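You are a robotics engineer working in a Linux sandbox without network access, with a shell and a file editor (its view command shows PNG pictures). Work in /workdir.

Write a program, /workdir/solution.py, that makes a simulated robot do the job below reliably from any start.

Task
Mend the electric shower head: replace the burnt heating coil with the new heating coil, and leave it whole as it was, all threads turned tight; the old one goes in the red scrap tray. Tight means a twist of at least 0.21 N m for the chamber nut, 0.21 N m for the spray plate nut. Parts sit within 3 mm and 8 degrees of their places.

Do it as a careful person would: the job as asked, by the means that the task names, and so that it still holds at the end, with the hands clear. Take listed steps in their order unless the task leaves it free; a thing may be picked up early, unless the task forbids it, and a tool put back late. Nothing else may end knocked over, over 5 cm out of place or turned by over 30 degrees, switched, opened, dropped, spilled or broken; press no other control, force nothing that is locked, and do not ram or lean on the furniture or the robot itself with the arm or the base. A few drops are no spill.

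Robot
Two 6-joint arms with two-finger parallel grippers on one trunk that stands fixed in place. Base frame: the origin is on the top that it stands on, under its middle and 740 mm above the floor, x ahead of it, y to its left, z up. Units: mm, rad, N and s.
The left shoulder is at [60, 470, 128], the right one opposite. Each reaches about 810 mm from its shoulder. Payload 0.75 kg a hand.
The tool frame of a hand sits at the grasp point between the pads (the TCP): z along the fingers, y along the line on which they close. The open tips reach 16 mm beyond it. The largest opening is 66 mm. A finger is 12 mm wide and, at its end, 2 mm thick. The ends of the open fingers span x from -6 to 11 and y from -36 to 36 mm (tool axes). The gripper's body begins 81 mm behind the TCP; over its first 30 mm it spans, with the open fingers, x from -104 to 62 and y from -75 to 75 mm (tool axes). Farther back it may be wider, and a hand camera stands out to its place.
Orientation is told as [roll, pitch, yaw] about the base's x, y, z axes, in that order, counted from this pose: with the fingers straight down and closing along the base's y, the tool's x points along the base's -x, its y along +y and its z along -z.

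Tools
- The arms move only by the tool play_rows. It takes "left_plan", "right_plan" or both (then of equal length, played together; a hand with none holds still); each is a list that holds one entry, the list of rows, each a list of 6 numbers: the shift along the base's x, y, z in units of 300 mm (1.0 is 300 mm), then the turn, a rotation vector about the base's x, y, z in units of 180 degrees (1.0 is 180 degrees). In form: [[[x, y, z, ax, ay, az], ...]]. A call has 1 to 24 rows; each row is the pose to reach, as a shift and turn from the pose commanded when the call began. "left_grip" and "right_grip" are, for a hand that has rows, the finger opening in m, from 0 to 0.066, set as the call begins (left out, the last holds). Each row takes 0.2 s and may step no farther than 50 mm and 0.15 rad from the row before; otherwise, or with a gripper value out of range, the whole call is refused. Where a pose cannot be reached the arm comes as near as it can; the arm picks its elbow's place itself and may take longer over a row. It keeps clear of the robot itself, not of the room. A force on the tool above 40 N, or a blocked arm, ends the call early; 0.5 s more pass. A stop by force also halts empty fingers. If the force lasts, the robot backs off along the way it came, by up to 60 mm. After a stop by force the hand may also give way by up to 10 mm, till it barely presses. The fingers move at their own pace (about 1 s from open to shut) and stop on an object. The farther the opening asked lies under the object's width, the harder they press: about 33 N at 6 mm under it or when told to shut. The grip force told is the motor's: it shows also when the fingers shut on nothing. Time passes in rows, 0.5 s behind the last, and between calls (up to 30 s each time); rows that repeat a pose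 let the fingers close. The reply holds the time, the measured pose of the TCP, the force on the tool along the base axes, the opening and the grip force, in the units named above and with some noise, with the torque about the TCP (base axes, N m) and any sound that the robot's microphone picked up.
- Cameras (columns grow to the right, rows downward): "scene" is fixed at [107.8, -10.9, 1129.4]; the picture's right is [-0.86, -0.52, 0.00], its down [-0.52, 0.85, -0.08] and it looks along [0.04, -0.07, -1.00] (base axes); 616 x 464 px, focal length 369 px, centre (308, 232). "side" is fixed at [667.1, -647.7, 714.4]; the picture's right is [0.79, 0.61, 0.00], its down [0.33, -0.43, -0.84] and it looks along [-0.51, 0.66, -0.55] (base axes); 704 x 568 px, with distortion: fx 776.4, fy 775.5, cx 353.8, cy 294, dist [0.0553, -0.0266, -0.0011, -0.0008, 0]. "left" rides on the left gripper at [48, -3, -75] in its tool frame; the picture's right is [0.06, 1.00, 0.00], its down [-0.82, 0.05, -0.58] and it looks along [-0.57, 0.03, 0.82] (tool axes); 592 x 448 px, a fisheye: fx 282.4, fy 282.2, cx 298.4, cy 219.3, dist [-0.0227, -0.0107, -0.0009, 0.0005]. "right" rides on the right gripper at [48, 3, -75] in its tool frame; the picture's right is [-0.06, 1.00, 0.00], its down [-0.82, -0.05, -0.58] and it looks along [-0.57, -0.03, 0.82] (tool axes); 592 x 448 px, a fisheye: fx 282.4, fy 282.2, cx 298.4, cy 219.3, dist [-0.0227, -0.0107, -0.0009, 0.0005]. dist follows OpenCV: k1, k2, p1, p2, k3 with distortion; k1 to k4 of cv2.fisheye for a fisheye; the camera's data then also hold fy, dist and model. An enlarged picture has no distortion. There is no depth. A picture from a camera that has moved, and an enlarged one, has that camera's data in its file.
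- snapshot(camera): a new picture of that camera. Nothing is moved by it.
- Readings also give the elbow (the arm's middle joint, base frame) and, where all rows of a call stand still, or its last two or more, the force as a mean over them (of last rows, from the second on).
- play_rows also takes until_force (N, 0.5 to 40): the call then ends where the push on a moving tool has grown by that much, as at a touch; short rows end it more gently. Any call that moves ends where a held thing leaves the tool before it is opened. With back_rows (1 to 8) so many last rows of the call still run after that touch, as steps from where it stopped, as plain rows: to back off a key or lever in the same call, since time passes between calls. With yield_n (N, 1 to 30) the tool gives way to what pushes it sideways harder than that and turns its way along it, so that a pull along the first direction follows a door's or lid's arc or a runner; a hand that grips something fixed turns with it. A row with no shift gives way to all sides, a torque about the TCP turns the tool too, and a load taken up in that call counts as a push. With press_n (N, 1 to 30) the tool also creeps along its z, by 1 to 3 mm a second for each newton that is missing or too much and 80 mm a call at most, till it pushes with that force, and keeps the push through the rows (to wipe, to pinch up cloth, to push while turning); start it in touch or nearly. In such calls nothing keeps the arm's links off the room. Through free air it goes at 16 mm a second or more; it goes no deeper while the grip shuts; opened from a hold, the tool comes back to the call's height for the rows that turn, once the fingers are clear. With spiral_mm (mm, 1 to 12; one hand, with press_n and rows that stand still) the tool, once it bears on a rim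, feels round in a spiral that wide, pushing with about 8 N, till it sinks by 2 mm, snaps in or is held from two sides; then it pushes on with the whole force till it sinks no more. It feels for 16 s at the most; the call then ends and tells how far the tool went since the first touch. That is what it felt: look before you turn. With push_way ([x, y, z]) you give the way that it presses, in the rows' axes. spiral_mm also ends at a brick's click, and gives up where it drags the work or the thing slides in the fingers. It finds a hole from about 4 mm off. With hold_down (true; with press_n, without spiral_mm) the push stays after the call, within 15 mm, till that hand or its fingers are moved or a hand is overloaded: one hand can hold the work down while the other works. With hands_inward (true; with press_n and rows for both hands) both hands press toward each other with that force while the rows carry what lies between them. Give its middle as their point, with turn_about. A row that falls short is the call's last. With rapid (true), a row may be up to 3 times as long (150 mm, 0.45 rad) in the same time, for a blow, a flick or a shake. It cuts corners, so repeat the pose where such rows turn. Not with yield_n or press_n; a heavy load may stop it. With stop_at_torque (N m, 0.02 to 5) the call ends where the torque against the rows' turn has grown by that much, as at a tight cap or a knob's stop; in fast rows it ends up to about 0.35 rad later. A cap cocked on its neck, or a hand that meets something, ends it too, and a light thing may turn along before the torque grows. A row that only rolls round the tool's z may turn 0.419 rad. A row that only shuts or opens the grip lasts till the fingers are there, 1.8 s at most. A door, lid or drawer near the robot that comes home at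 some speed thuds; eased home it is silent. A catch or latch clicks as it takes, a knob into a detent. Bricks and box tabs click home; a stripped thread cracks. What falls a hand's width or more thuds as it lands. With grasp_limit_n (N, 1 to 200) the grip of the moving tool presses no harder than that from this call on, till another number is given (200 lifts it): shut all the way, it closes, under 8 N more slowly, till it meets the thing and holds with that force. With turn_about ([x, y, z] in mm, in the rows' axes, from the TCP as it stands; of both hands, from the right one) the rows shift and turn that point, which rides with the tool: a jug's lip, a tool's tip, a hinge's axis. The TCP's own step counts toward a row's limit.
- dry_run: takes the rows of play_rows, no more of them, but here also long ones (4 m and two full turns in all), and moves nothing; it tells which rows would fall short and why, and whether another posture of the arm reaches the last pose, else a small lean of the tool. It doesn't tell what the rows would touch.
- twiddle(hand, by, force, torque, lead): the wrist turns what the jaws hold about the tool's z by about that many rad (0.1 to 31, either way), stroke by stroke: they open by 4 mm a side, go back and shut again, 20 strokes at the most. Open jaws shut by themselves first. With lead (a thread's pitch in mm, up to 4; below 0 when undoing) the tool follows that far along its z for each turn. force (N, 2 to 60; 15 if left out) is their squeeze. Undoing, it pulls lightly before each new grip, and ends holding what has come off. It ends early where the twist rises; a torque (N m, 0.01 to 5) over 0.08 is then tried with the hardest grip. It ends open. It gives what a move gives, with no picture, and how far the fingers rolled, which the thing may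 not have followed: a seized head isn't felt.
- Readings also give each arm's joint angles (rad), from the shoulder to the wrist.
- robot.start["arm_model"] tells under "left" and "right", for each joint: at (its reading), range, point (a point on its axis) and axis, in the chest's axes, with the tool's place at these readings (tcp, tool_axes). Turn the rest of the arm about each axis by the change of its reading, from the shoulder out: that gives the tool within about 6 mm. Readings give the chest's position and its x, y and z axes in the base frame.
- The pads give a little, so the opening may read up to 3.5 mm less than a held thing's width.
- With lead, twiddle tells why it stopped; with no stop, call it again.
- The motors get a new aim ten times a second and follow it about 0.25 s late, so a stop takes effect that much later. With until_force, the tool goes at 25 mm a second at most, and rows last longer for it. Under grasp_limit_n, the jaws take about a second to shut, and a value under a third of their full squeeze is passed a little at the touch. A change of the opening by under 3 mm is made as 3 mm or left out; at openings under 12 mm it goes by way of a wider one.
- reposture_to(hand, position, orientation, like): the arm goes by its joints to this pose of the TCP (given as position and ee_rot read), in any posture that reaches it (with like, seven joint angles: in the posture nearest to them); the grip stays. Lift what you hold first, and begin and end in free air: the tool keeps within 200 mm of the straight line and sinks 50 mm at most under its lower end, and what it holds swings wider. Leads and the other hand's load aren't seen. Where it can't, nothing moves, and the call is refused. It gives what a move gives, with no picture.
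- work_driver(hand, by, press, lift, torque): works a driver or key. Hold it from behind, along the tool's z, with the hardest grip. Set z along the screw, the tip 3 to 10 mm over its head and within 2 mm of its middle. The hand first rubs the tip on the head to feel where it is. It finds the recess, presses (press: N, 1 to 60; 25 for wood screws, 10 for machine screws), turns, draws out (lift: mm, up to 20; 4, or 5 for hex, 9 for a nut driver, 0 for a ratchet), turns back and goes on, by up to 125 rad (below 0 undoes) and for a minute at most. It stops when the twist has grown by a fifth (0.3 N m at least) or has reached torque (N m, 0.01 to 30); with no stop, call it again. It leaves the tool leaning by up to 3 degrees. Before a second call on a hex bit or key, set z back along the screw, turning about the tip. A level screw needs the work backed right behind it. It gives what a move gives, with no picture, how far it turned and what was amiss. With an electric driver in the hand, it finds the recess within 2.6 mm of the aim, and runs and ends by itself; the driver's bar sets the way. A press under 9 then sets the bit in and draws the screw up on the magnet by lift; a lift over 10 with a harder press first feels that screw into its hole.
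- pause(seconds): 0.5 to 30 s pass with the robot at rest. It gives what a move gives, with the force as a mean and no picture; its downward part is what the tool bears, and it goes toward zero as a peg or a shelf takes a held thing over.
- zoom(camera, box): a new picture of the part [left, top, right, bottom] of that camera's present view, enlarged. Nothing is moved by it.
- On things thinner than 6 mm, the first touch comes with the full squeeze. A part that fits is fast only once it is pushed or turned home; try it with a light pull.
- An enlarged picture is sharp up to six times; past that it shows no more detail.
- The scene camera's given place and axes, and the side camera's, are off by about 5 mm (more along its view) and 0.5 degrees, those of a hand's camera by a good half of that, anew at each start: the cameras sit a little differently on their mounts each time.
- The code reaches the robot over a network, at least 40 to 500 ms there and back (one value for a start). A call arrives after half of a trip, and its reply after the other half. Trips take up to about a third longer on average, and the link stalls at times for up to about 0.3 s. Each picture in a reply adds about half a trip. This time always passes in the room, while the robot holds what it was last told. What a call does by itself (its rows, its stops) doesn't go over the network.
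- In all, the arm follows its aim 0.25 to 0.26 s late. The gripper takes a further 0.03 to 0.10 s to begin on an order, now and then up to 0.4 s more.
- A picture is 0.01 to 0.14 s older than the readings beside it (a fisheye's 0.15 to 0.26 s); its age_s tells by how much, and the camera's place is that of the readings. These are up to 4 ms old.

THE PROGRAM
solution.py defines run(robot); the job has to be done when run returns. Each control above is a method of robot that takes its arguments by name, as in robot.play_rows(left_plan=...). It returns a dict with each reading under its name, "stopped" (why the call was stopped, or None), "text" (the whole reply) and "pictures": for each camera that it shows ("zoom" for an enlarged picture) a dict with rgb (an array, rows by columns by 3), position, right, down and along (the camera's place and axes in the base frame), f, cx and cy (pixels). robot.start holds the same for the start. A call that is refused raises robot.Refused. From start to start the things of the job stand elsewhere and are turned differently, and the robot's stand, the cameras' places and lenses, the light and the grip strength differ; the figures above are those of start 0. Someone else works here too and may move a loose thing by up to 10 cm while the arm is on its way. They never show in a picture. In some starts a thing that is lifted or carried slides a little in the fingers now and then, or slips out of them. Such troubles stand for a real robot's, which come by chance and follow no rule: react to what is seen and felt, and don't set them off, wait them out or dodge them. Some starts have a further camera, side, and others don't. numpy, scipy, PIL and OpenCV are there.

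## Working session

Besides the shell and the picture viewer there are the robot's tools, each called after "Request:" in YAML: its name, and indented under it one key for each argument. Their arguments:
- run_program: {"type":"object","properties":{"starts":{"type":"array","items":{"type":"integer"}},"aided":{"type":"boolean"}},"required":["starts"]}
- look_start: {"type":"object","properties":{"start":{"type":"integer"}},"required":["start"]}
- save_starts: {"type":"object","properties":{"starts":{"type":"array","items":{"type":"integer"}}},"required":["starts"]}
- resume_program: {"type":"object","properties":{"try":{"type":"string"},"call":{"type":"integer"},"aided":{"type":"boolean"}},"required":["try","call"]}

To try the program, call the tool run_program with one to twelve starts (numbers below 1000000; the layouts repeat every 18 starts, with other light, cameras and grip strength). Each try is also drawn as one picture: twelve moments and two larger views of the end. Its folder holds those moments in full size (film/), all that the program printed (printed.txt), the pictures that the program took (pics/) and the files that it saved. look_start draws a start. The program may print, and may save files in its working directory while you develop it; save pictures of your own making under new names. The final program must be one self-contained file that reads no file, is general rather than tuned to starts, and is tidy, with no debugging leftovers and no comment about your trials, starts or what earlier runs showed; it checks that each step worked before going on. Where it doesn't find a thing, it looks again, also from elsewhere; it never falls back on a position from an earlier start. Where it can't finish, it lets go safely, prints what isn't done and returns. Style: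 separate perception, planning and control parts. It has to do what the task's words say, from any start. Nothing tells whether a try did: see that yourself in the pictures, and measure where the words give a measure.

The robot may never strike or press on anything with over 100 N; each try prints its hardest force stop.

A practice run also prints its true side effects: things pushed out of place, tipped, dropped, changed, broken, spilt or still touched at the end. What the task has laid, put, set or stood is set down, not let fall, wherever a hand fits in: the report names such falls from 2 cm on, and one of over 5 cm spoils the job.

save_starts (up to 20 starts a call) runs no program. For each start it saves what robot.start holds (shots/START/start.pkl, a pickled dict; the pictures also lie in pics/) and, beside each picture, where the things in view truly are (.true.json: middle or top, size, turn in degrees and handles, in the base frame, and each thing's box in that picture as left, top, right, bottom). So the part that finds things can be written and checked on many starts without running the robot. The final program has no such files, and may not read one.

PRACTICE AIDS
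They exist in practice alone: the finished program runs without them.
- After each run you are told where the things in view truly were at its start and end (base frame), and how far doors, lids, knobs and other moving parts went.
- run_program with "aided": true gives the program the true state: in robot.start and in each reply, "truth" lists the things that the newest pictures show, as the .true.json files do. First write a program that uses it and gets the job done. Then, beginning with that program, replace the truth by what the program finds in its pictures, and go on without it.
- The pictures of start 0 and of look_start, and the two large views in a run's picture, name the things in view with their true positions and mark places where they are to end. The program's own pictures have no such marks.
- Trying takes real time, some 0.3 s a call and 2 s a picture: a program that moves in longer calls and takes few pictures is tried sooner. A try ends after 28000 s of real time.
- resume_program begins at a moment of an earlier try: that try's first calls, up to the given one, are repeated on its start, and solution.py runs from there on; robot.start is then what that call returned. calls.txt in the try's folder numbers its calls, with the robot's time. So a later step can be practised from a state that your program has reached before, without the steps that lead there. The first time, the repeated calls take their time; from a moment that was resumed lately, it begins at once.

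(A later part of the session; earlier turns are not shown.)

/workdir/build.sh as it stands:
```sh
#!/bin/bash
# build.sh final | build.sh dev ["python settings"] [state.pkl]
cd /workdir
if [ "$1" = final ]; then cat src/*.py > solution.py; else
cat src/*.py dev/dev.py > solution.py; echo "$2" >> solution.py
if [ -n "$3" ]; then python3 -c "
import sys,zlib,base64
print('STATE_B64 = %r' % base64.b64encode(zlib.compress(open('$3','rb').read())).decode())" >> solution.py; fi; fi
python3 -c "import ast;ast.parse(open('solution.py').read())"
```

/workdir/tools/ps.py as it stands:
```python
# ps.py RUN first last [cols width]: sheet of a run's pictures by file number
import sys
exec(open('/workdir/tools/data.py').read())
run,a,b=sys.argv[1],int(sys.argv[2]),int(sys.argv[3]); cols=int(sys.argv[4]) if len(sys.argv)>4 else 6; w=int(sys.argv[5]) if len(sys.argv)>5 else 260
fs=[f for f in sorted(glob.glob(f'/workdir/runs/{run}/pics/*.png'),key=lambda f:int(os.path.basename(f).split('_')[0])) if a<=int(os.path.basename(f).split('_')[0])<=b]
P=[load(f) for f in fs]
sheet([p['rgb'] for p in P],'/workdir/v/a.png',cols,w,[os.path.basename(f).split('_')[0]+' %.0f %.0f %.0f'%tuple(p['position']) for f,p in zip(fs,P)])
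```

```bash
cd /workdir; grep -v "^ *$" runs/041_start46/trace.txt | grep -v "55.0) {" | grep -v "55.0 4) {" | sed -n 18,140p | cut -c1-220; ls runs/041_start46/pics | grep png | tr '\n' ' '
```

```text
[16 578s] find_part(view new coil <81.0 -284.0 40.0 y0 t0.0> 55.0) = <43.2 -316.3 51.8 y0 t0.5> {new 41 -314 9-49 y28 t0}
[16 578s] find_part(view new coil <-9.0 -284.0 40.0 y0 t0.0> 55.0) = <37.9 -302.6 42.1 y0 t0.2> {new 41 -314 9-49 y28 t0}
[16 578s] find_part(view new coil <36.0 -361.9 40.0 y0 t0.0> 55.0) = <43.2 -316.4 51.7 y0 t0.4> {new 41 -314 9-49 y28 t0}
[16 578s] SCAN new coil (<45.1 -321.1 40.0 y0 t0.0>,<38.2 -303.5 40.0 y0 t0.0>,<45.1 -321.1 40.0 y0 t0.0>)
[19 590s] find_part(view spray plate <151.0 17.0 116.0 y0 t0.0> 25) {plate 201 192 0-26 y-173 t0}
[19 590s] find_part(view spreader bowl <151.0 17.0 101.0 y0 t0.0> 25) {bowl 175 319 0-55 y-161 t0}
[19 590s] find_part(view body <151.0 17.0 52.0 y0 t0.0> 25) = <152.2 15.4 51.7 y0 t0.1> {body 152 17 0-128 y-99 t0}
[20 590s] find_pipe((view) [152.2 15.4 0.0]) = -1.75 {body 152 17 0-128 y-99 t0}
[23 596s] find_part(view spray plate nut <103.0 240.0 14.0 y0 t0.0> 18 4) = <107.9 240.3 14.9 y0 t0.2> {nut 103 240 0-14 y155 t0}
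[24 596s] can_reach(L <107.9 240.3 51.9 y102 t0.0> <107.9 240.3 19.9 y102 t0.0>) = True
[26 602s] reach(L <107.9 240.3 51.9 y102 t0.0> <107.9 240.3 19.9 y102 t0.0>) miss [0.0 -0.1 -0.0]
[28 605s] clasp(L 28 25) L@<106.7 240.9 18.6 y102 t0.0> w29 {body 152 17 0-128 y-99 t0}
[33 619s] let_go(L) L@<226.4 -37.1 18.7 y108 t0.5> w66
[36 629s] STRAYED {nut 226 -40 0-14 y162 t0}
[37 629s] find_part(view spray plate nut <242.2 15.4 14.0 y0 t0.0> 55.0) = <230.3 -39.2 20.3 y-0 t0.2> {nut 226 -40 0-14 y162 t0}
[37 629s] find_part(view spray plate nut <197.2 -62.5 14.0 y0 t0.0> 55.0) = <229.5 -39.3 23.1 y0 t0.4> {nut 226 -40 0-14 y162 t0}
[39 629s] find_part(view spray plate nut <332.2 171.4 14.0 y0 t0.0> 55.0) = <356.6 182.0 14.0 y0 t0.0> {nut 226 -40 0-14 y162 t0}
[40 629s] find_part(view spray plate nut <152.1 327.2 14.0 y0 t0.0> 55.0) = <194.1 332.2 13.9 y0 t0.1> {nut 226 -40 0-14 y162 t0}
[43 629s] find_part(view spray plate nut <107.3 -218.4 14.0 y0 t0.0> 55.0) = <153.1 -237.7 14.0 y0 t0.1> {nut 226 -40 0-14 y162 t0}
[43 629s] find_part(view spray plate nut <242.3 -296.3 14.0 y0 t0.0> 55.0) = <264.2 -331.1 13.7 y-0 t0.1> {nut 226 -40 0-14 y162 t0}
[43 629s] let_go(L) L@<299.2 469.8 321.1 y-180 t0.1> w66
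[46 648s] find_part(view spray plate nut <232.4 -40.0 14.0 y0 t0.0> 18 4) = <224.0 -43.2 14.2 y0 t0.2> {nut 226 -40 0-14 y162 t0}
[48 651s] find_part(view spray plate nut <232.4 -40.0 14.0 y0 t0.0> 18 4) = <224.2 -43.6 14.3 y-0 t0.1> {nut 226 -40 0-14 y162 t0}
[49 651s] can_reach(R <228.8 -53.5 49.6 y-65 t17.2> <224.8 -45.0 19.1 y-65 t17.2>) = True
[51 658s] reach(R <228.8 -53.5 49.6 y-65 t17.2> <224.8 -45.0 19.1 y-65 t17.2>) miss [-0.3 0.6 1.2]
[53 662s] clasp(R 28 25) R@<225.5 -43.5 20.5 y-65 t16.9> w29 {body 145 21 0-128 y-105 t0}
[54 666s] free_spot(R 15 [110.0 -230.0 64.0] [152.2 15.4 0.0] .. 80) = [354.0 -280.0 0.0]
[54 666s] >set_down(R [354.0 -280.0 0.0])
[58 677s] let_go(R) R@<353.8 -278.2 18.2 y-147 t0.2> w66
[58 677s] set_down R@<353.8 -278.2 18.2 y-147 t0.2> w66
[60 685s] >unload(L)
[60 685s] unload
[60 685s] let_go(L) L@<299.2 469.8 321.1 y-180 t0.1> w66
[60 685s] >unload(R)
[60 685s] unload
[60 685s] let_go(R) R@<301.5 -469.2 320.5 y-180 t0.2> w66
[64 694s] find_part(view spray plate <152.2 15.4 116.0 y0 t0.0> 12) {plate 201 192 0-26 y-173 t0}
[64 694s] find_part(view spreader bowl <152.2 15.4 101.0 y0 t0.0> 12) {bowl 175 319 0-55 y-161 t0}
[64 694s] find_part(view body <152.2 15.4 52.0 y0 t0.0> 12) = <145.3 20.9 51.8 y0 t0.2> {body 145 21 0-128 y-105 t0}
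[64 694s] find_tip(view [145.2 20.9 128.0]) = [144.9 21.2 128.0] {body 145 21 0-128 y-105 t0}
[68 703s] find_part(view spray plate nut <354.0 -280.0 14.0 y0 t0.0> 18 4) = <344.9 -283.1 17.5 y-0 t0.1> {nut 356 -275 0-14 y77 t0}
[70 705s] find_part(view spray plate nut <354.0 -280.0 14.0 y0 t0.0> 18 4) = <345.6 -284.1 17.9 y-0 t0.2> {nut 356 -275 0-14 y77 t0}
[71 705s] can_reach(R <345.6 -284.1 54.9 y-147 t0.0> <345.6 -284.1 22.9 y-147 t0.0>) = True
[74 714s] reach(R <345.6 -284.1 54.9 y-147 t0.0> <345.6 -284.1 22.9 y-147 t0.0>) miss [0.5 -0.2 0.2]
[76 717s] clasp(R 28 25) R@<345.8 -284.2 23.0 y-147 t0.3> w28 {body 145 21 0-128 y-105 t0}
[77 718s] >thread_on(R)
[80 726s] find_part(view spray plate nut <144.0 20.0 151.9 y47 t0.3> 7 4 0.01) = <144.0 20.7 149.6 y47 t0.3> {nut 144 22 136-150 y124 t0}
[84 733s] peck from [146.1 21.1 132.3] to [146.9 22.3 127.3] goal [145.9 21.2 121.0] {nut 147 24 126-143 y123 t4} {body 145 21 0-128 y-105 t0}
[85 733s] ENTERS False depth 0.6 {nut 147 24 126-143 y123 t4} {body 145 21 0-128 y-105 t0}
[90 742s] peck from [145.8 22.5 131.0] to [146.1 22.9 126.3] goal [144.9 22.5 121.0] {nut 146 24 124-144 y122 t9} {body 145 21 0-128 y-105 t0}
[91 743s] bear_down(R 9) = True R@<145.5 20.6 142.4 y-100 t0.8> w28 f[0.5 0.5 11.9] {body 145 21 0-128 y-105 t0}
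[92 745s] bear_down(R 0) = True R@<145.4 20.6 142.5 y-100 t0.8> w28 f[0.6 0.3 0.6] {body 145 21 0-128 y-105 t0}
[93 745s] find_part(view spray plate nut <145.0 20.0 135.0 y47 t0.5> 7 4 0.01) = <144.9 20.9 136.0 y47 t0.4> {nut 145 22 122-136 y119 t0}
[94 745s] ENTERS True depth 6.0 {nut 145 22 122-136 y119 t0} {body 145 21 0-128 y-105 t0}
[99 754s] peck from [143.2 20.4 132.0] to [143.3 21.3 127.8] goal [143.3 21.2 121.0] {nut 144 23 128-142 y119 t1} {body 145 20 0-128 y-106 t0}
[100 754s] ENTERS False depth 0.2 {nut 144 23 128-142 y119 t1} {body 145 20 0-128 y-106 t0}
[103 760s] peck from [144.8 19.0 131.3] to [144.9 18.5 122.2] goal [144.9 19.3 121.0] {nut 145 20 122-136 y119 t0} {body 145 20 0-129 y-106 t0}
[104 760s] ENTERS True depth 5.8 {nut 145 20 122-136 y119 t0} {body 145 20 0-129 y-106 t0}
[108 767s] peck from [147.5 21.0 131.5] to [147.6 22.2 127.6] goal [147.1 21.2 121.0] {nut 148 24 127-143 y119 t3} {body 147 18 0-128 y-105 t0}
[109 767s] ENTERS False depth 0.4 {nut 148 24 127-143 y119 t3} {body 147 18 0-128 y-105 t0}
[114 776s] peck from [144.8 23.9 132.0] to [144.7 23.8 127.3] goal [144.9 23.7 121.0] {nut 145 25 127-143 y119 t3} {body 147 18 0-128 y-105 t0}
[115 776s] ENTERS False depth 0.7 {nut 145 25 127-143 y119 t3} {body 147 18 0-128 y-105 t0}
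[119 782s] peck from [141.9 20.8 131.6] to [142.3 22.0 127.8] goal [142.0 21.2 121.0] {nut 143 23 127-143 y119 t2} {body 147 18 0-128 y-105 t0}
[120 782s] ENTERS False depth 0.4 {nut 143 23 127-143 y119 t2} {body 147 18 0-128 y-105 t0}
[124 790s] peck from [145.3 21.0 131.6] to [145.6 22.3 127.5] goal [144.9 21.2 121.0] {nut 146 24 127-143 y119 t3} {body 147 18 0-128 y-105 t0}
[125 790s] ENTERS False depth 0.7 {nut 146 24 127-143 y119 t3} {body 147 18 0-128 y-105 t0}
[125 790s] !thread_on the spray plate nut won't go on the stud
[125 790s] >unload(L)
[125 790s] unload
[125 790s] let_go(L) L@<299.2 469.8 321.1 y-180 t0.1> w66
[125 790s] >unload(R)
[125 790s] free_spot(R 15 [110.0 -230.0 64.0] [144.9 21.2 0.0] .. 80) = [354.0 -280.0 0.0]
[125 790s] >set_down(R [354.0 -280.0 0.0])
[130 803s] let_go(R) R@<354.3 -280.6 18.1 y-147 t0.1> w66
[130 803s] set_down R@<354.3 -280.6 18.1 y-147 t0.1> w66
[130 803s] unload
[130 803s] let_go(R) R@<354.3 -280.6 18.1 y-147 t0.1> w66
[132 810s] end cpu 22
309_scene.png 310_zoom.png 311_zoom.png 312_zoom.png 315_zoom.png 316_left.png 319_zoom.png 334_zoom.png 335_zoom.png 336_zoom.png 337_zoom.png 338_zoom.png 339_zoom.png 340_zoom.png 344_zoom.png 346_zoom.png 363_zoom.png 367_zoom.png 369_zoom.png 380_zoom.png 385_zoom.png 393_zoom.png 394_zoom.png 400_zoom.png 405_zoom.png 410_zoom.png 416_zoom.png 421_zoom.png 426_zoom.png 
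```

View /workdir/runs/041_start46/film.png

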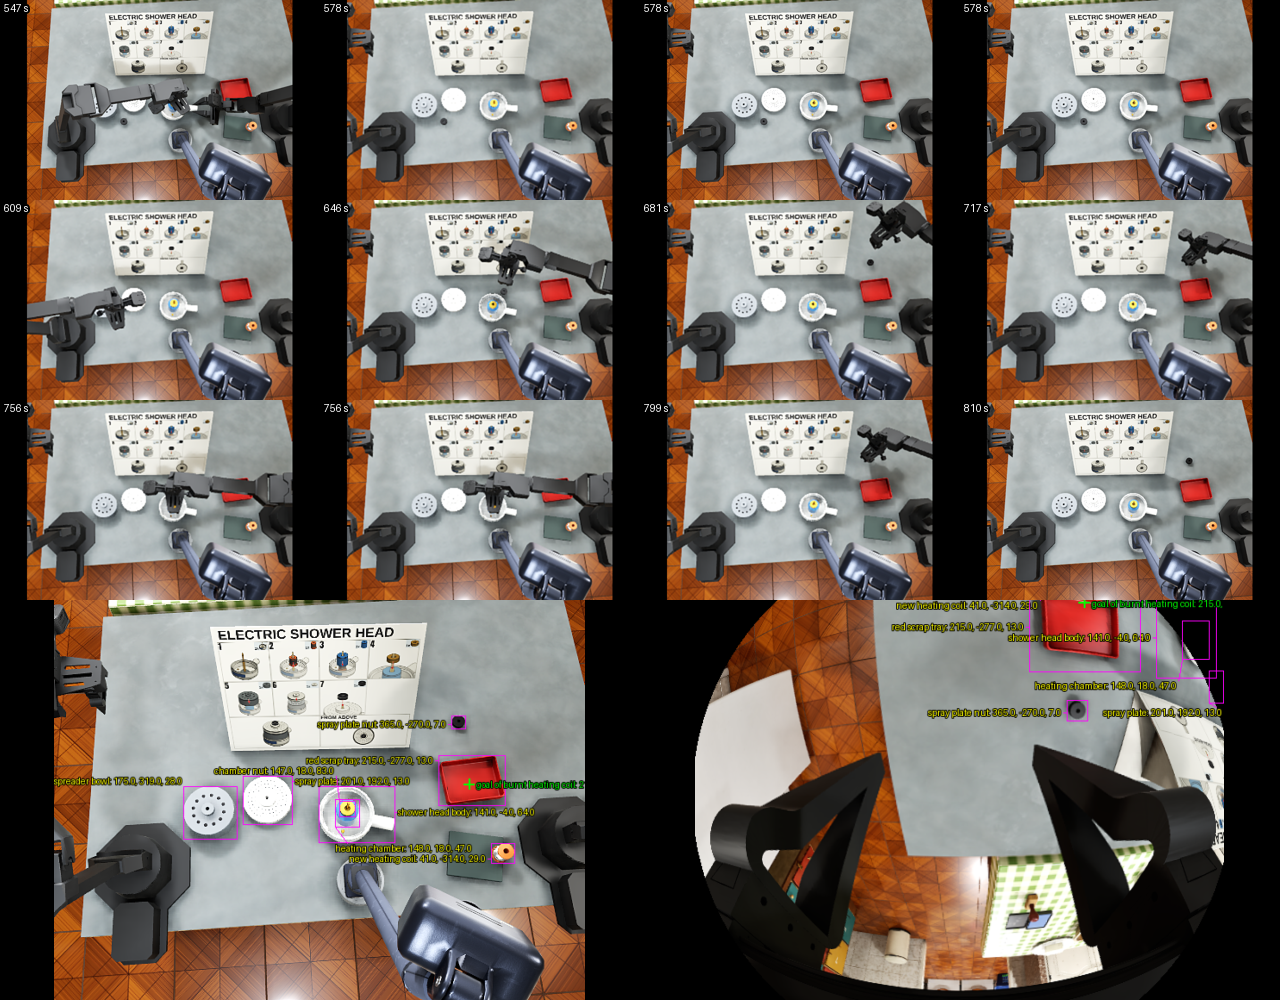

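```bash
cd /workdir; ./build.sh final; cp solution.py old/solution_042.py; rm -rf old/src_042; cp -r src old/src_042; awk 'length>120' solution.py | wc -l; python3 -m pyflakes solution.py 2>&1 | head; head -20 solution.py
```

```text
0
python3.13: No module named pyflakes
from contextlib import suppress
from dataclasses import dataclass
from functools import partial
from itertools import chain, product

import cv2
import numpy as np
from scipy import ndimage, signal
from scipy.optimize import least_squares
from scipy.spatial import cKDTree

# =============================================================================
# Geometry (mm, rad; base frame unless told otherwise)
# =============================================================================

UP = np.array([0.0, 0.0, 1.0])
FINGERS_DOWN = np.diag([-1.0, 1.0, -1.0])


class Trouble(Exception):
```

Request:
run_program:
  starts: [48,49,50,51,52,53,54,55,56,57,58,59]

```text
start 48: the program ran to its end; ended at 1478 s after 683 calls; force stops 0; side effects: none; picture: runs/042_start48/film.png
truly, at the start (base frame, mm): shower head body middle [193.0, 19.0, 64.0], turned -124.0 degrees; spreader bowl middle [174.0, 32.0, 74.0], turned -124.0 degrees; spray plate middle [174.0, 32.0, 103.0], turned -124.0 degrees; new heating coil middle [20.0, -262.0, 29.0], turned 94.0 degrees; spray plate nut middle [174.0, 32.0, 123.0], turned -124.0 degrees; scrap tray top [267.0, -220.0, 4.0], turned -74.0 degrees; shower head leaflet middle [449.0, 47.0, 133.0], turned -91.0 degrees; red scrap tray middle [267.0, -220.0, 13.0], turned -74.0 degrees; spare coil board middle [13.0, -197.0, 5.0], turned -110.0 degrees
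truly, at the end (base frame, mm): shower head body middle [194.0, 18.0, 64.0], turned -123.0 degrees; spreader bowl middle [176.0, 32.0, 74.0], turned -123.0 degrees; spray plate middle [176.0, 32.0, 103.0], turned -122.0 degrees; new heating coil middle [175.0, 31.0, 45.0], turned 145.0 degrees; spray plate nut middle [175.0, 31.0, 123.0], turned -46.0 degrees; burnt heating coil middle [263.0, -217.0, 24.0], turned 143.0 degrees; scrap tray top [267.0, -220.0, 4.0], turned -74.0 degrees; red scrap tray middle [267.0, -220.0, 13.0], turned -74.0 degrees
The chamber nut is tight: 0.40 N m.
The spray plate nut is tight: 0.37 N m.
The shower head is mended.

start 49: the program ran to its end; ended at 1410 s after 666 calls; force stops 0; side effects: none; picture: runs/042_start49/film.png
truly, at the start (base frame, mm): shower head body middle [190.0, 9.0, 64.0], turned 128.0 degrees; spreader bowl middle [208.0, 23.0, 74.0], turned 128.0 degrees; spray plate middle [208.0, 23.0, 103.0], turned 128.0 degrees; new heating coil middle [208.0, 249.0, 29.0], turned 141.0 degrees; spray plate nut middle [208.0, 23.0, 123.0], turned 128.0 degrees; scrap tray top [9.0, 274.0, 4.0], turned 83.0 degrees; spare coil board middle [237.0, 283.0, 5.0], turned 74.0 degrees; red scrap tray middle [9.0, 274.0, 13.0], turned 83.0 degrees
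truly, at the end (base frame, mm): shower head body middle [190.0, 12.0, 64.0], turned 129.0 degrees; spreader bowl middle [208.0, 26.0, 74.0], turned 129.0 degrees; spray plate middle [209.0, 26.0, 103.0], turned 131.0 degrees; new heating coil middle [208.0, 26.0, 45.0], turned -125.0 degrees; spray plate nut middle [208.0, 26.0, 123.0], turned -152.0 degrees; burnt heating coil middle [8.0, 275.0, 24.0], turned -17.0 degrees; scrap tray top [9.0, 274.0, 4.0], turned 83.0 degrees; spare coil board middle [237.0, 283.0, 5.0], turned 74.0 degrees
The chamber nut is tight: 0.36 N m.
The spray plate nut is tight: 0.33 N m.
The shower head is mended.

start 50: the program ran to its end; ended at 1381 s after 693 calls; force stops 0; side effects: none; picture: runs/042_start50/film.png
truly, at the start (base frame, mm): shower head body middle [74.0, 142.0, 64.0], turned -99.0 degrees; spreader bowl middle [52.0, 145.0, 74.0], turned -99.0 degrees; spray plate middle [52.0, 145.0, 103.0], turned -99.0 degrees; new heating coil middle [84.0, -239.0, 25.0], turned 96.0 degrees; spray plate nut middle [52.0, 145.0, 123.0], turned -99.0 degrees; scrap tray top [232.0, -218.0, 4.0], turned -85.0 degrees; shower head leaflet middle [414.0, 16.0, 133.0], turned -94.0 degrees; red scrap tray middle [232.0, -218.0, 13.0], turned -85.0 degrees
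truly, at the end (base frame, mm): shower head body middle [79.0, 140.0, 64.0], turned -99.0 degrees; spreader bowl middle [57.0, 145.0, 74.0], turned -99.0 degrees; spray plate middle [56.0, 144.0, 103.0], turned -100.0 degrees; new heating coil middle [56.0, 144.0, 45.0], turned -179.0 degrees; spray plate nut middle [56.0, 144.0, 123.0], turned -20.0 degrees; burnt heating coil middle [229.0, -216.0, 24.0], turned 142.0 degrees; scrap tray top [232.0, -218.0, 4.0], turned -85.0 degrees; red scrap tray middle [232.0, -218.0, 13.0], turned -85.0 degrees
The chamber nut is tight: 0.47 N m.
The spray plate nut is tight: 0.31 N m.
The shower head is mended.

start 51: the program ran to its end; ended at 1561 s after 715 calls; force stops 0; side effects: none; picture: runs/042_start51/film.png
truly, at the start (base frame, mm): shower head body middle [165.0, 36.0, 64.0], turned -121.0 degrees; spreader bowl middle [146.0, 47.0, 74.0], turned -121.0 degrees; spray plate middle [146.0, 47.0, 103.0], turned -121.0 degrees; new heating coil middle [12.0, -178.0, 29.0], turned 39.0 degrees; spray plate nut middle [146.0, 47.0, 123.0], turned -121.0 degrees; scrap tray top [218.0, -236.0, 4.0], turned -93.0 degrees; shower head leaflet middle [422.0, 38.0, 133.0], turned -101.0 degrees; red scrap tray middle [218.0, -236.0, 13.0], turned -93.0 degrees; spare coil board middle [21.0, -215.0, 5.0], turned -73.0 degrees
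truly, at the end (base frame, mm): shower head body middle [166.0, 37.0, 64.0], turned -120.0 degrees; spreader bowl middle [146.0, 48.0, 74.0], turned -119.0 degrees; spray plate middle [145.0, 48.0, 103.0], turned -96.0 degrees; new heating coil middle [146.0, 48.0, 45.0], turned 87.0 degrees; spray plate nut middle [146.0, 48.0, 123.0], turned -45.0 degrees; burnt heating coil middle [210.0, -237.0, 24.0], turned 132.0 degrees; scrap tray top [218.0, -236.0, 4.0], turned -93.0 degrees; red scrap tray middle [218.0, -236.0, 13.0], turned -93.0 degrees
The chamber nut is tight: 0.54 N m.
The spray plate nut is tight: 0.35 N m.
The shower head is mended.

start 52: the program ran to its end; ended at 1641 s after 746 calls; force stops 0; side effects: none; picture: runs/042_start52/film.png
truly, at the start (base frame, mm): shower head body middle [161.0, 33.0, 64.0], turned -44.0 degrees; spreader bowl middle [145.0, 16.0, 74.0], turned -44.0 degrees; spray plate middle [145.0, 16.0, 103.0], turned -44.0 degrees; new heating coil middle [26.0, -224.0, 29.0], turned -92.0 degrees; spray plate nut middle [145.0, 16.0, 123.0], turned -44.0 degrees; scrap tray top [228.0, -221.0, 4.0], turned -95.0 degrees; shower head leaflet middle [434.0, -51.0, 133.0], turned -100.0 degrees; red scrap tray middle [228.0, -221.0, 13.0], turned -95.0 degrees; spare coil board middle [19.0, -174.0, 5.0], turned -103.0 degrees
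truly, at the end (base frame, mm): shower head body middle [159.0, 34.0, 64.0], turned -44.0 degrees; spreader bowl middle [143.0, 18.0, 74.0], turned -41.0 degrees; spray plate middle [143.0, 17.0, 103.0], turned -42.0 degrees; new heating coil middle [143.0, 17.0, 45.0], turned 45.0 degrees; spray plate nut middle [143.0, 17.0, 123.0], turned 40.0 degrees; burnt heating coil middle [226.0, -218.0, 24.0], turned 144.0 degrees; scrap tray top [228.0, -221.0, 4.0], turned -95.0 degrees; red scrap tray middle [228.0, -221.0, 13.0], turned -95.0 degrees
The chamber nut is tight: 0.35 N m.
The spray plate nut is tight: 0.37 N m.
The shower head is mended.

start 53: the program ran to its end; ended at 939 s after 425 calls; force stops 0; side effects: none; picture: runs/042_start53/film.png
truly, at the start (base frame, mm): shower head body middle [202.0, 1.0, 64.0], turned 112.0 degrees; spreader bowl middle [223.0, 10.0, 74.0], turned 112.0 degrees; spray plate middle [223.0, 10.0, 103.0], turned 112.0 degrees; new heating coil middle [165.0, 170.0, 17.0], turned 132.0 degrees; spray plate nut middle [223.0, 10.0, 123.0], turned 112.0 degrees; scrap tray top [25.0, 286.0, 4.0], turned 81.0 degrees; spare coil board middle [215.0, 262.0, 5.0], turned 116.0 degrees; red scrap tray middle [25.0, 286.0, 13.0], turned 81.0 degrees
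truly, at the end (base frame, mm): shower head body middle [190.0, 14.0, 64.0], turned 18.0 degrees; heating chamber middle [177.0, -314.0, 25.0], turned -4.0 degrees; spreader bowl middle [214.0, -174.0, 28.0], turned 4.0 degrees; spray plate middle [25.0, -273.0, 13.0], turned 43.0 degrees; new heating coil middle [-42.0, 91.0, 20.0], turned -5.0 degrees; chamber nut middle [66.0, -165.0, 6.0], turned 144.0 degrees; spray plate nut middle [126.0, -236.0, 7.0], turned 106.0 degrees; burnt heating coil middle [15.0, 276.0, 24.0], turned -6.0 degrees; scrap tray top [25.0, 286.0, 4.0], turned 81.0 degrees; shower head leaflet middle [-189.0, -48.0, 133.0], turned 97.0 degrees; red scrap tray middle [25.0, 286.0, 13.0], turned 81.0 degrees; spare coil board middle [215.0, 262.0, 5.0], turned 116.0 degrees
While trying to fit the new coil: the left hand was stopped: out of reach
While trying to fit the new coil: the left hand was stopped: out of reach
While trying to fit the new coil: the left hand was stopped: out of reach
While trying to fit the new coil: the left hand was stopped: out of reach
While trying to fit the new coil: the left hand was stopped: out of reach
While trying to fit the new coil: the left hand was stopped: out of reach
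While trying to fit the new coil: the left hand was stopped: out of reach
Not done: fit the new coil; put the chamber back; put the chamber nut back; tighten the chamber nut; put the spreader bowl back; put the spray plate back; put the spray plate nut back; tighten the spray plate nut; put the head back in its place

start 54: the program ran to its end; ended at 1488 s after 709 calls; force stops 0; side effects: none; picture: runs/042_start54/film.png
truly, at the start (base frame, mm): shower head body middle [205.0, 53.0, 64.0], turned 88.0 degrees; spreader bowl middle [228.0, 52.0, 74.0], turned 88.0 degrees; spray plate middle [228.0, 52.0, 103.0], turned 88.0 degrees; new heating coil middle [232.0, 243.0, 29.0], turned 145.0 degrees; spray plate nut middle [228.0, 52.0, 123.0], turned 88.0 degrees; scrap tray top [21.0, 266.0, 4.0], turned 100.0 degrees; spare coil board middle [210.0, 250.0, 5.0], turned 123.0 degrees; red scrap tray middle [21.0, 266.0, 13.0], turned 100.0 degrees
truly, at the end (base frame, mm): shower head body middle [215.0, 47.0, 64.0], turned 86.0 degrees; spreader bowl middle [237.0, 46.0, 74.0], turned 83.0 degrees; spray plate middle [237.0, 46.0, 103.0], turned 79.0 degrees; new heating coil middle [238.0, 46.0, 45.0], turned -167.0 degrees; spray plate nut middle [238.0, 46.0, 123.0], turned 150.0 degrees; burnt heating coil middle [25.0, 263.0, 24.0], turned -14.0 degrees; scrap tray top [21.0, 266.0, 4.0], turned 100.0 degrees; spare coil board middle [210.0, 250.0, 5.0], turned 123.0 degrees
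The chamber nut is tight: 0.37 N m.
The spray plate nut is tight: 0.30 N m.
The shower head is mended.

start 55: the program ran to its end; ended at 1376 s after 695 calls; force stops 0; side effects: none; picture: runs/042_start55/film.png
truly, at the start (base frame, mm): shower head body middle [124.0, 131.0, 64.0], turned -97.0 degrees; spreader bowl middle [101.0, 134.0, 74.0], turned -97.0 degrees; spray plate middle [101.0, 134.0, 103.0], turned -97.0 degrees; new heating coil middle [88.0, -242.0, 29.0], turned 135.0 degrees; spray plate nut middle [101.0, 134.0, 123.0], turned -97.0 degrees; scrap tray top [215.0, -243.0, 4.0], turned -104.0 degrees; shower head leaflet middle [439.0, 51.0, 133.0], turned -103.0 degrees; red scrap tray middle [215.0, -243.0, 13.0], turned -104.0 degrees; spare coil board middle [57.0, -195.0, 5.0], turned -59.0 degrees
truly, at the end (base frame, mm): shower head body middle [126.0, 134.0, 64.0], turned -98.0 degrees; spreader bowl middle [104.0, 137.0, 74.0], turned -94.0 degrees; spray plate middle [103.0, 136.0, 103.0], turned -98.0 degrees; new heating coil middle [103.0, 137.0, 45.0], turned -138.0 degrees; spray plate nut middle [103.0, 137.0, 123.0], turned -31.0 degrees; burnt heating coil middle [215.0, -237.0, 24.0], turned 145.0 degrees; scrap tray top [215.0, -243.0, 4.0], turned -104.0 degrees; red scrap tray middle [215.0, -243.0, 13.0], turned -104.0 degrees
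The chamber nut is tight: 0.36 N m.
The spray plate nut is tight: 0.34 N m.
The shower head is mended.

start 56: the program ran to its end; ended at 1623 s after 877 calls; force stops 0; side effects: none; picture: runs/042_start56/film.png
truly, at the start (base frame, mm): shower head body middle [157.0, 13.0, 64.0], turned -75.0 degrees; spreader bowl middle [135.0, 7.0, 74.0], turned -75.0 degrees; spray plate middle [135.0, 7.0, 103.0], turned -75.0 degrees; new heating coil middle [30.0, -317.0, 17.0], turned 170.0 degrees; spray plate nut middle [135.0, 7.0, 123.0], turned -75.0 degrees; scrap tray top [234.0, -273.0, 4.0], turned -101.0 degrees; red scrap tray middle [234.0, -273.0, 13.0], turned -101.0 degrees; spare coil board middle [71.0, -230.0, 5.0], turned -108.0 degrees; shower head leaflet middle [442.0, -99.0, 133.0], turned -91.0 degrees
truly, at the end (base frame, mm): shower head body middle [156.0, 10.0, 64.0], turned -76.0 degrees; heating chamber middle [133.0, 5.0, 47.0], turned 22.0 degrees; spreader bowl middle [134.0, 4.0, 74.0], turned -86.0 degrees; spray plate middle [133.0, 4.0, 103.0], turned -76.0 degrees; new heating coil middle [134.0, 4.0, 45.0], turned 120.0 degrees; spray plate nut middle [134.0, 4.0, 123.0], turned 1.0 degrees; burnt heating coil middle [233.0, -271.0, 24.0], turned 141.0 degrees; scrap tray top [234.0, -273.0, 4.0], turned -101.0 degrees; red scrap tray middle [234.0, -273.0, 13.0], turned -101.0 degrees; spare coil board middle [71.0, -230.0, 5.0], turned -108.0 degrees
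The chamber nut is tight: 0.45 N m.
The spray plate nut is tight: 0.34 N m.
The shower head is mended.

start 57: the program ran to its end; ended at 1361 s after 696 calls; force stops 0; side effects: none; picture: runs/042_start57/film.png
truly, at the start (base frame, mm): shower head body middle [66.0, 145.0, 64.0], turned -103.0 degrees; spreader bowl middle [44.0, 150.0, 74.0], turned -103.0 degrees; spray plate middle [44.0, 150.0, 103.0], turned -103.0 degrees; new heating coil middle [74.0, -270.0, 29.0], turned -75.0 degrees; spray plate nut middle [44.0, 150.0, 123.0], turned -103.0 degrees; scrap tray top [235.0, -245.0, 4.0], turned -95.0 degrees; shower head leaflet middle [452.0, 7.0, 133.0], turned -79.0 degrees; red scrap tray middle [235.0, -245.0, 13.0], turned -95.0 degrees
truly, at the end (base frame, mm): shower head body middle [65.0, 143.0, 64.0], turned -102.0 degrees; spreader bowl middle [43.0, 147.0, 74.0], turned -101.0 degrees; spray plate middle [43.0, 147.0, 103.0], turned -101.0 degrees; new heating coil middle [43.0, 148.0, 45.0], turned 12.0 degrees; spray plate nut middle [43.0, 148.0, 123.0], turned -43.0 degrees; burnt heating coil middle [232.0, -243.0, 24.0], turned 145.0 degrees; scrap tray top [235.0, -245.0, 4.0], turned -95.0 degrees; red scrap tray middle [235.0, -245.0, 13.0], turned -95.0 degrees
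The chamber nut is tight: 0.51 N m.
The spray plate nut is tight: 0.33 N m.
The shower head is mended.

start 58: the program ran to its end; ended at 1488 s after 724 calls; force stops 0; side effects: none; picture: runs/042_start58/film.png
truly, at the start (base frame, mm): shower head body middle [165.0, 115.0, 64.0], turned -56.0 degrees; spreader bowl middle [146.0, 102.0, 74.0], turned -56.0 degrees; spray plate middle [146.0, 102.0, 103.0], turned -56.0 degrees; new heating coil middle [59.0, -136.0, 29.0], turned -122.0 degrees; spray plate nut middle [146.0, 102.0, 123.0], turned -56.0 degrees; scrap tray top [222.0, -216.0, 4.0], turned -87.0 degrees; shower head leaflet middle [412.0, -14.0, 133.0], turned -87.0 degrees; red scrap tray middle [222.0, -216.0, 13.0], turned -87.0 degrees; spare coil board middle [83.0, -172.0, 5.0], turned -107.0 degrees
truly, at the end (base frame, mm): shower head body middle [165.0, 115.0, 64.0], turned -56.0 degrees; spreader bowl middle [147.0, 101.0, 74.0], turned -55.0 degrees; spray plate middle [146.0, 101.0, 103.0], turned -23.0 degrees; new heating coil middle [146.0, 102.0, 45.0], turned 0.0 degrees; spray plate nut middle [146.0, 102.0, 123.0], turned 32.0 degrees; burnt heating coil middle [220.0, -213.0, 24.0], turned 149.0 degrees; scrap tray top [222.0, -216.0, 4.0], turned -87.0 degrees; red scrap tray middle [222.0, -216.0, 13.0], turned -87.0 degrees
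While trying to tighten the chamber nut: the left hand was stopped: stopped in row 3 (left hand): the held thing left the tool; the commanded pose is now the measured one
The chamber nut is tight: 0.44 N m.
The spray plate nut is tight: 0.30 N m.
The shower head is mended.

start 59: the program ran to its end; ended at 1427 s after 678 calls; force stops 0; side effects: none; picture: runs/042_start59/film.png
truly, at the start (base frame, mm): shower head body middle [160.0, -22.0, 64.0], turned -91.0 degrees; spreader bowl middle [137.0, -22.0, 74.0], turned -91.0 degrees; spray plate middle [137.0, -22.0, 103.0], turned -91.0 degrees; new heating coil middle [11.0, -281.0, 29.0], turned 168.0 degrees; spray plate nut middle [137.0, -22.0, 123.0], turned -91.0 degrees; scrap tray top [202.0, -253.0, 4.0], turned -85.0 degrees; red scrap tray middle [202.0, -253.0, 13.0], turned -85.0 degrees; spare coil board middle [51.0, -231.0, 5.0], turned -98.0 degrees
truly, at the end (base frame, mm): shower head body middle [155.0, -19.0, 64.0], turned -89.0 degrees; heating chamber middle [133.0, -19.0, 47.0], turned 51.0 degrees; spreader bowl middle [132.0, -20.0, 74.0], turned -88.0 degrees; spray plate middle [132.0, -19.0, 103.0], turned -91.0 degrees; new heating coil middle [132.0, -19.0, 45.0], turned -107.0 degrees; spray plate nut middle [132.0, -19.0, 123.0], turned -17.0 degrees; burnt heating coil middle [197.0, -252.0, 24.0], turned 145.0 degrees; scrap tray top [202.0, -253.0, 4.0], turned -85.0 degrees; red scrap tray middle [202.0, -253.0, 13.0], turned -85.0 degrees
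The chamber nut is tight: 0.54 N m.
The spray plate nut is tight: 0.34 N m.
The shower head is mended.
```

```bash
cd /workdir; cmp solution.py old/solution_042.py && echo same; ls runs/042_start53; head -5 runs/042_start53/calls.txt | cut -c1-300; wc -l runs/042_start53/calls.txt; ls runs/042_start53/pics | grep png | tr '\n' ' '
```

```text
same
calls.txt
film
film.png
pics
printed.txt
solution.py
1 0.9 s reposture_to
2 4.2 s play_rows
3 5.2 s reposture_to
4 7.0 s play_rows
5 7.3 s snapshot
425 runs/042_start53/calls.txt
000_left.png 000_right.png 000_scene.png 000_side.png 006_scene.png 007_scene.png 011_left.png 015_left.png 020_left.png 024_left.png 026_left.png 029_left.png 031_left.png 035_zoom.png 036_left.png 038_zoom.png 040_left.png 043_zoom.png 060_zoom.png 061_left.png 068_right.png 072_right.png 077_right.png 080_right.png 083_right.png 085_right.png 088_right.png 094_scene.png 100_zoom.png 102_zoom.png 107_left.png 109_left.png 112_left.png 136_zoom.png 138_zoom.png 143_left.png 145_left.png 147_left.png 171_zoom.png 173_zoom.png 191_zoom.png 193_zoom.png 197_zoom.png 198_left.png 209_zoom.png 211_zoom.png 247_right.png 255_zoom.png 259_zoom.png 275_zoom.png 280_zoom.png 294_zoom.png 298_zoom.png 300_zoom.png 330_right.png 338_zoom.png 343_zoom.png 349_right.png 357_zoom.png 362_zoom.png 375_zoom.png 402_zoom.png 409_left.png 412_left.png 414_left.png 417_scene.png 425_zoom.png 430_zoom.png 432_zoom.png 437_zoom.png 442_zoom.png 444_zoom.png 446_zoom.png 449_zoom.png 450_zoom.png 451_zoom.png 452_zoom.png 453_zoom.png 454_zoom.png 455_zoom.png 457_zoom.png 459_zoom.png 
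```

View /workdir/runs/042_start53/film.png

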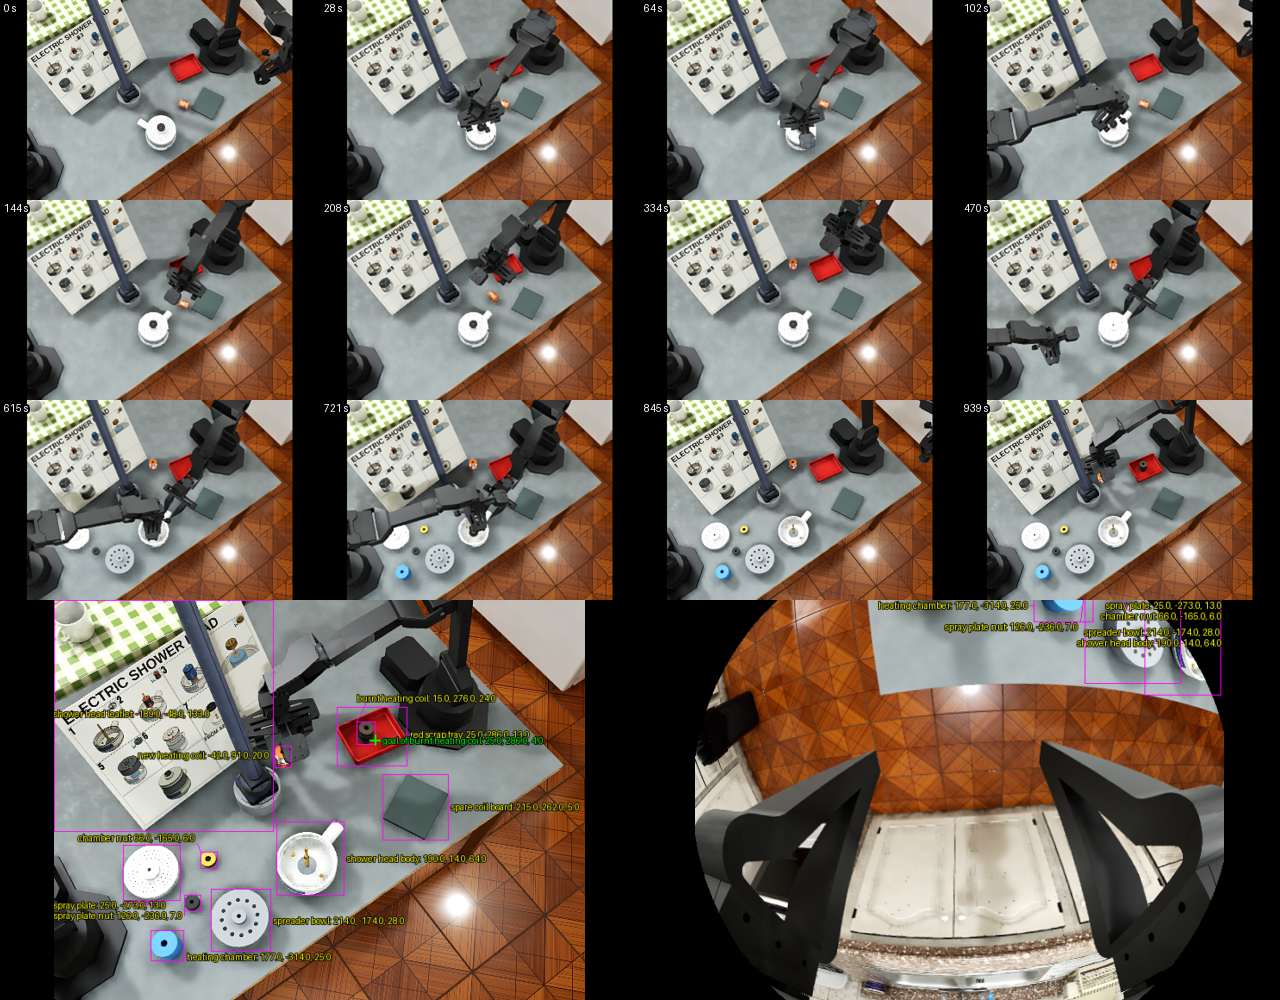

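```bash
cd /workdir; python3 tools/ps.py 042_start53 409 459 6 266; tail -50 runs/042_start53/calls.txt
```

```text
376 870.0 s play_rows
377 872.8 s play_rows
378 874.6 s play_rows
379 874.9 s zoom
380 877.3 s play_rows
381 877.6 s zoom
382 879.2 s play_rows
383 882.0 s play_rows
384 885.9 s play_rows
385 887.9 s play_rows
386 888.4 s zoom
387 890.2 s play_rows
388 894.1 s play_rows
389 897.5 s play_rows
390 897.8 s zoom
391 900.2 s play_rows
392 900.5 s zoom
393 903.4 s play_rows
394 903.7 s zoom
395 906.8 s play_rows
396 910.6 s play_rows
397 910.9 s zoom
398 911.6 s zoom
399 912.5 s zoom
400 913.3 s zoom
401 914.1 s zoom
402 914.9 s zoom
403 915.7 s zoom
404 918.7 s play_rows
405 919.0 s zoom
406 921.3 s play_rows
407 921.5 s zoom
408 922.3 s dry_run
409 922.6 s dry_run
410 922.9 s dry_run
411 923.2 s dry_run
412 925.4 s play_rows
413 926.5 s play_rows
414 927.5 s play_rows
415 928.6 s play_rows
416 929.6 s play_rows
417 930.7 s play_rows
418 931.8 s play_rows
419 932.8 s play_rows
420 933.8 s play_rows
421 934.9 s play_rows
422 935.9 s play_rows
423 936.9 s play_rows
424 937.9 s play_rows
425 939.0 s play_rows
```

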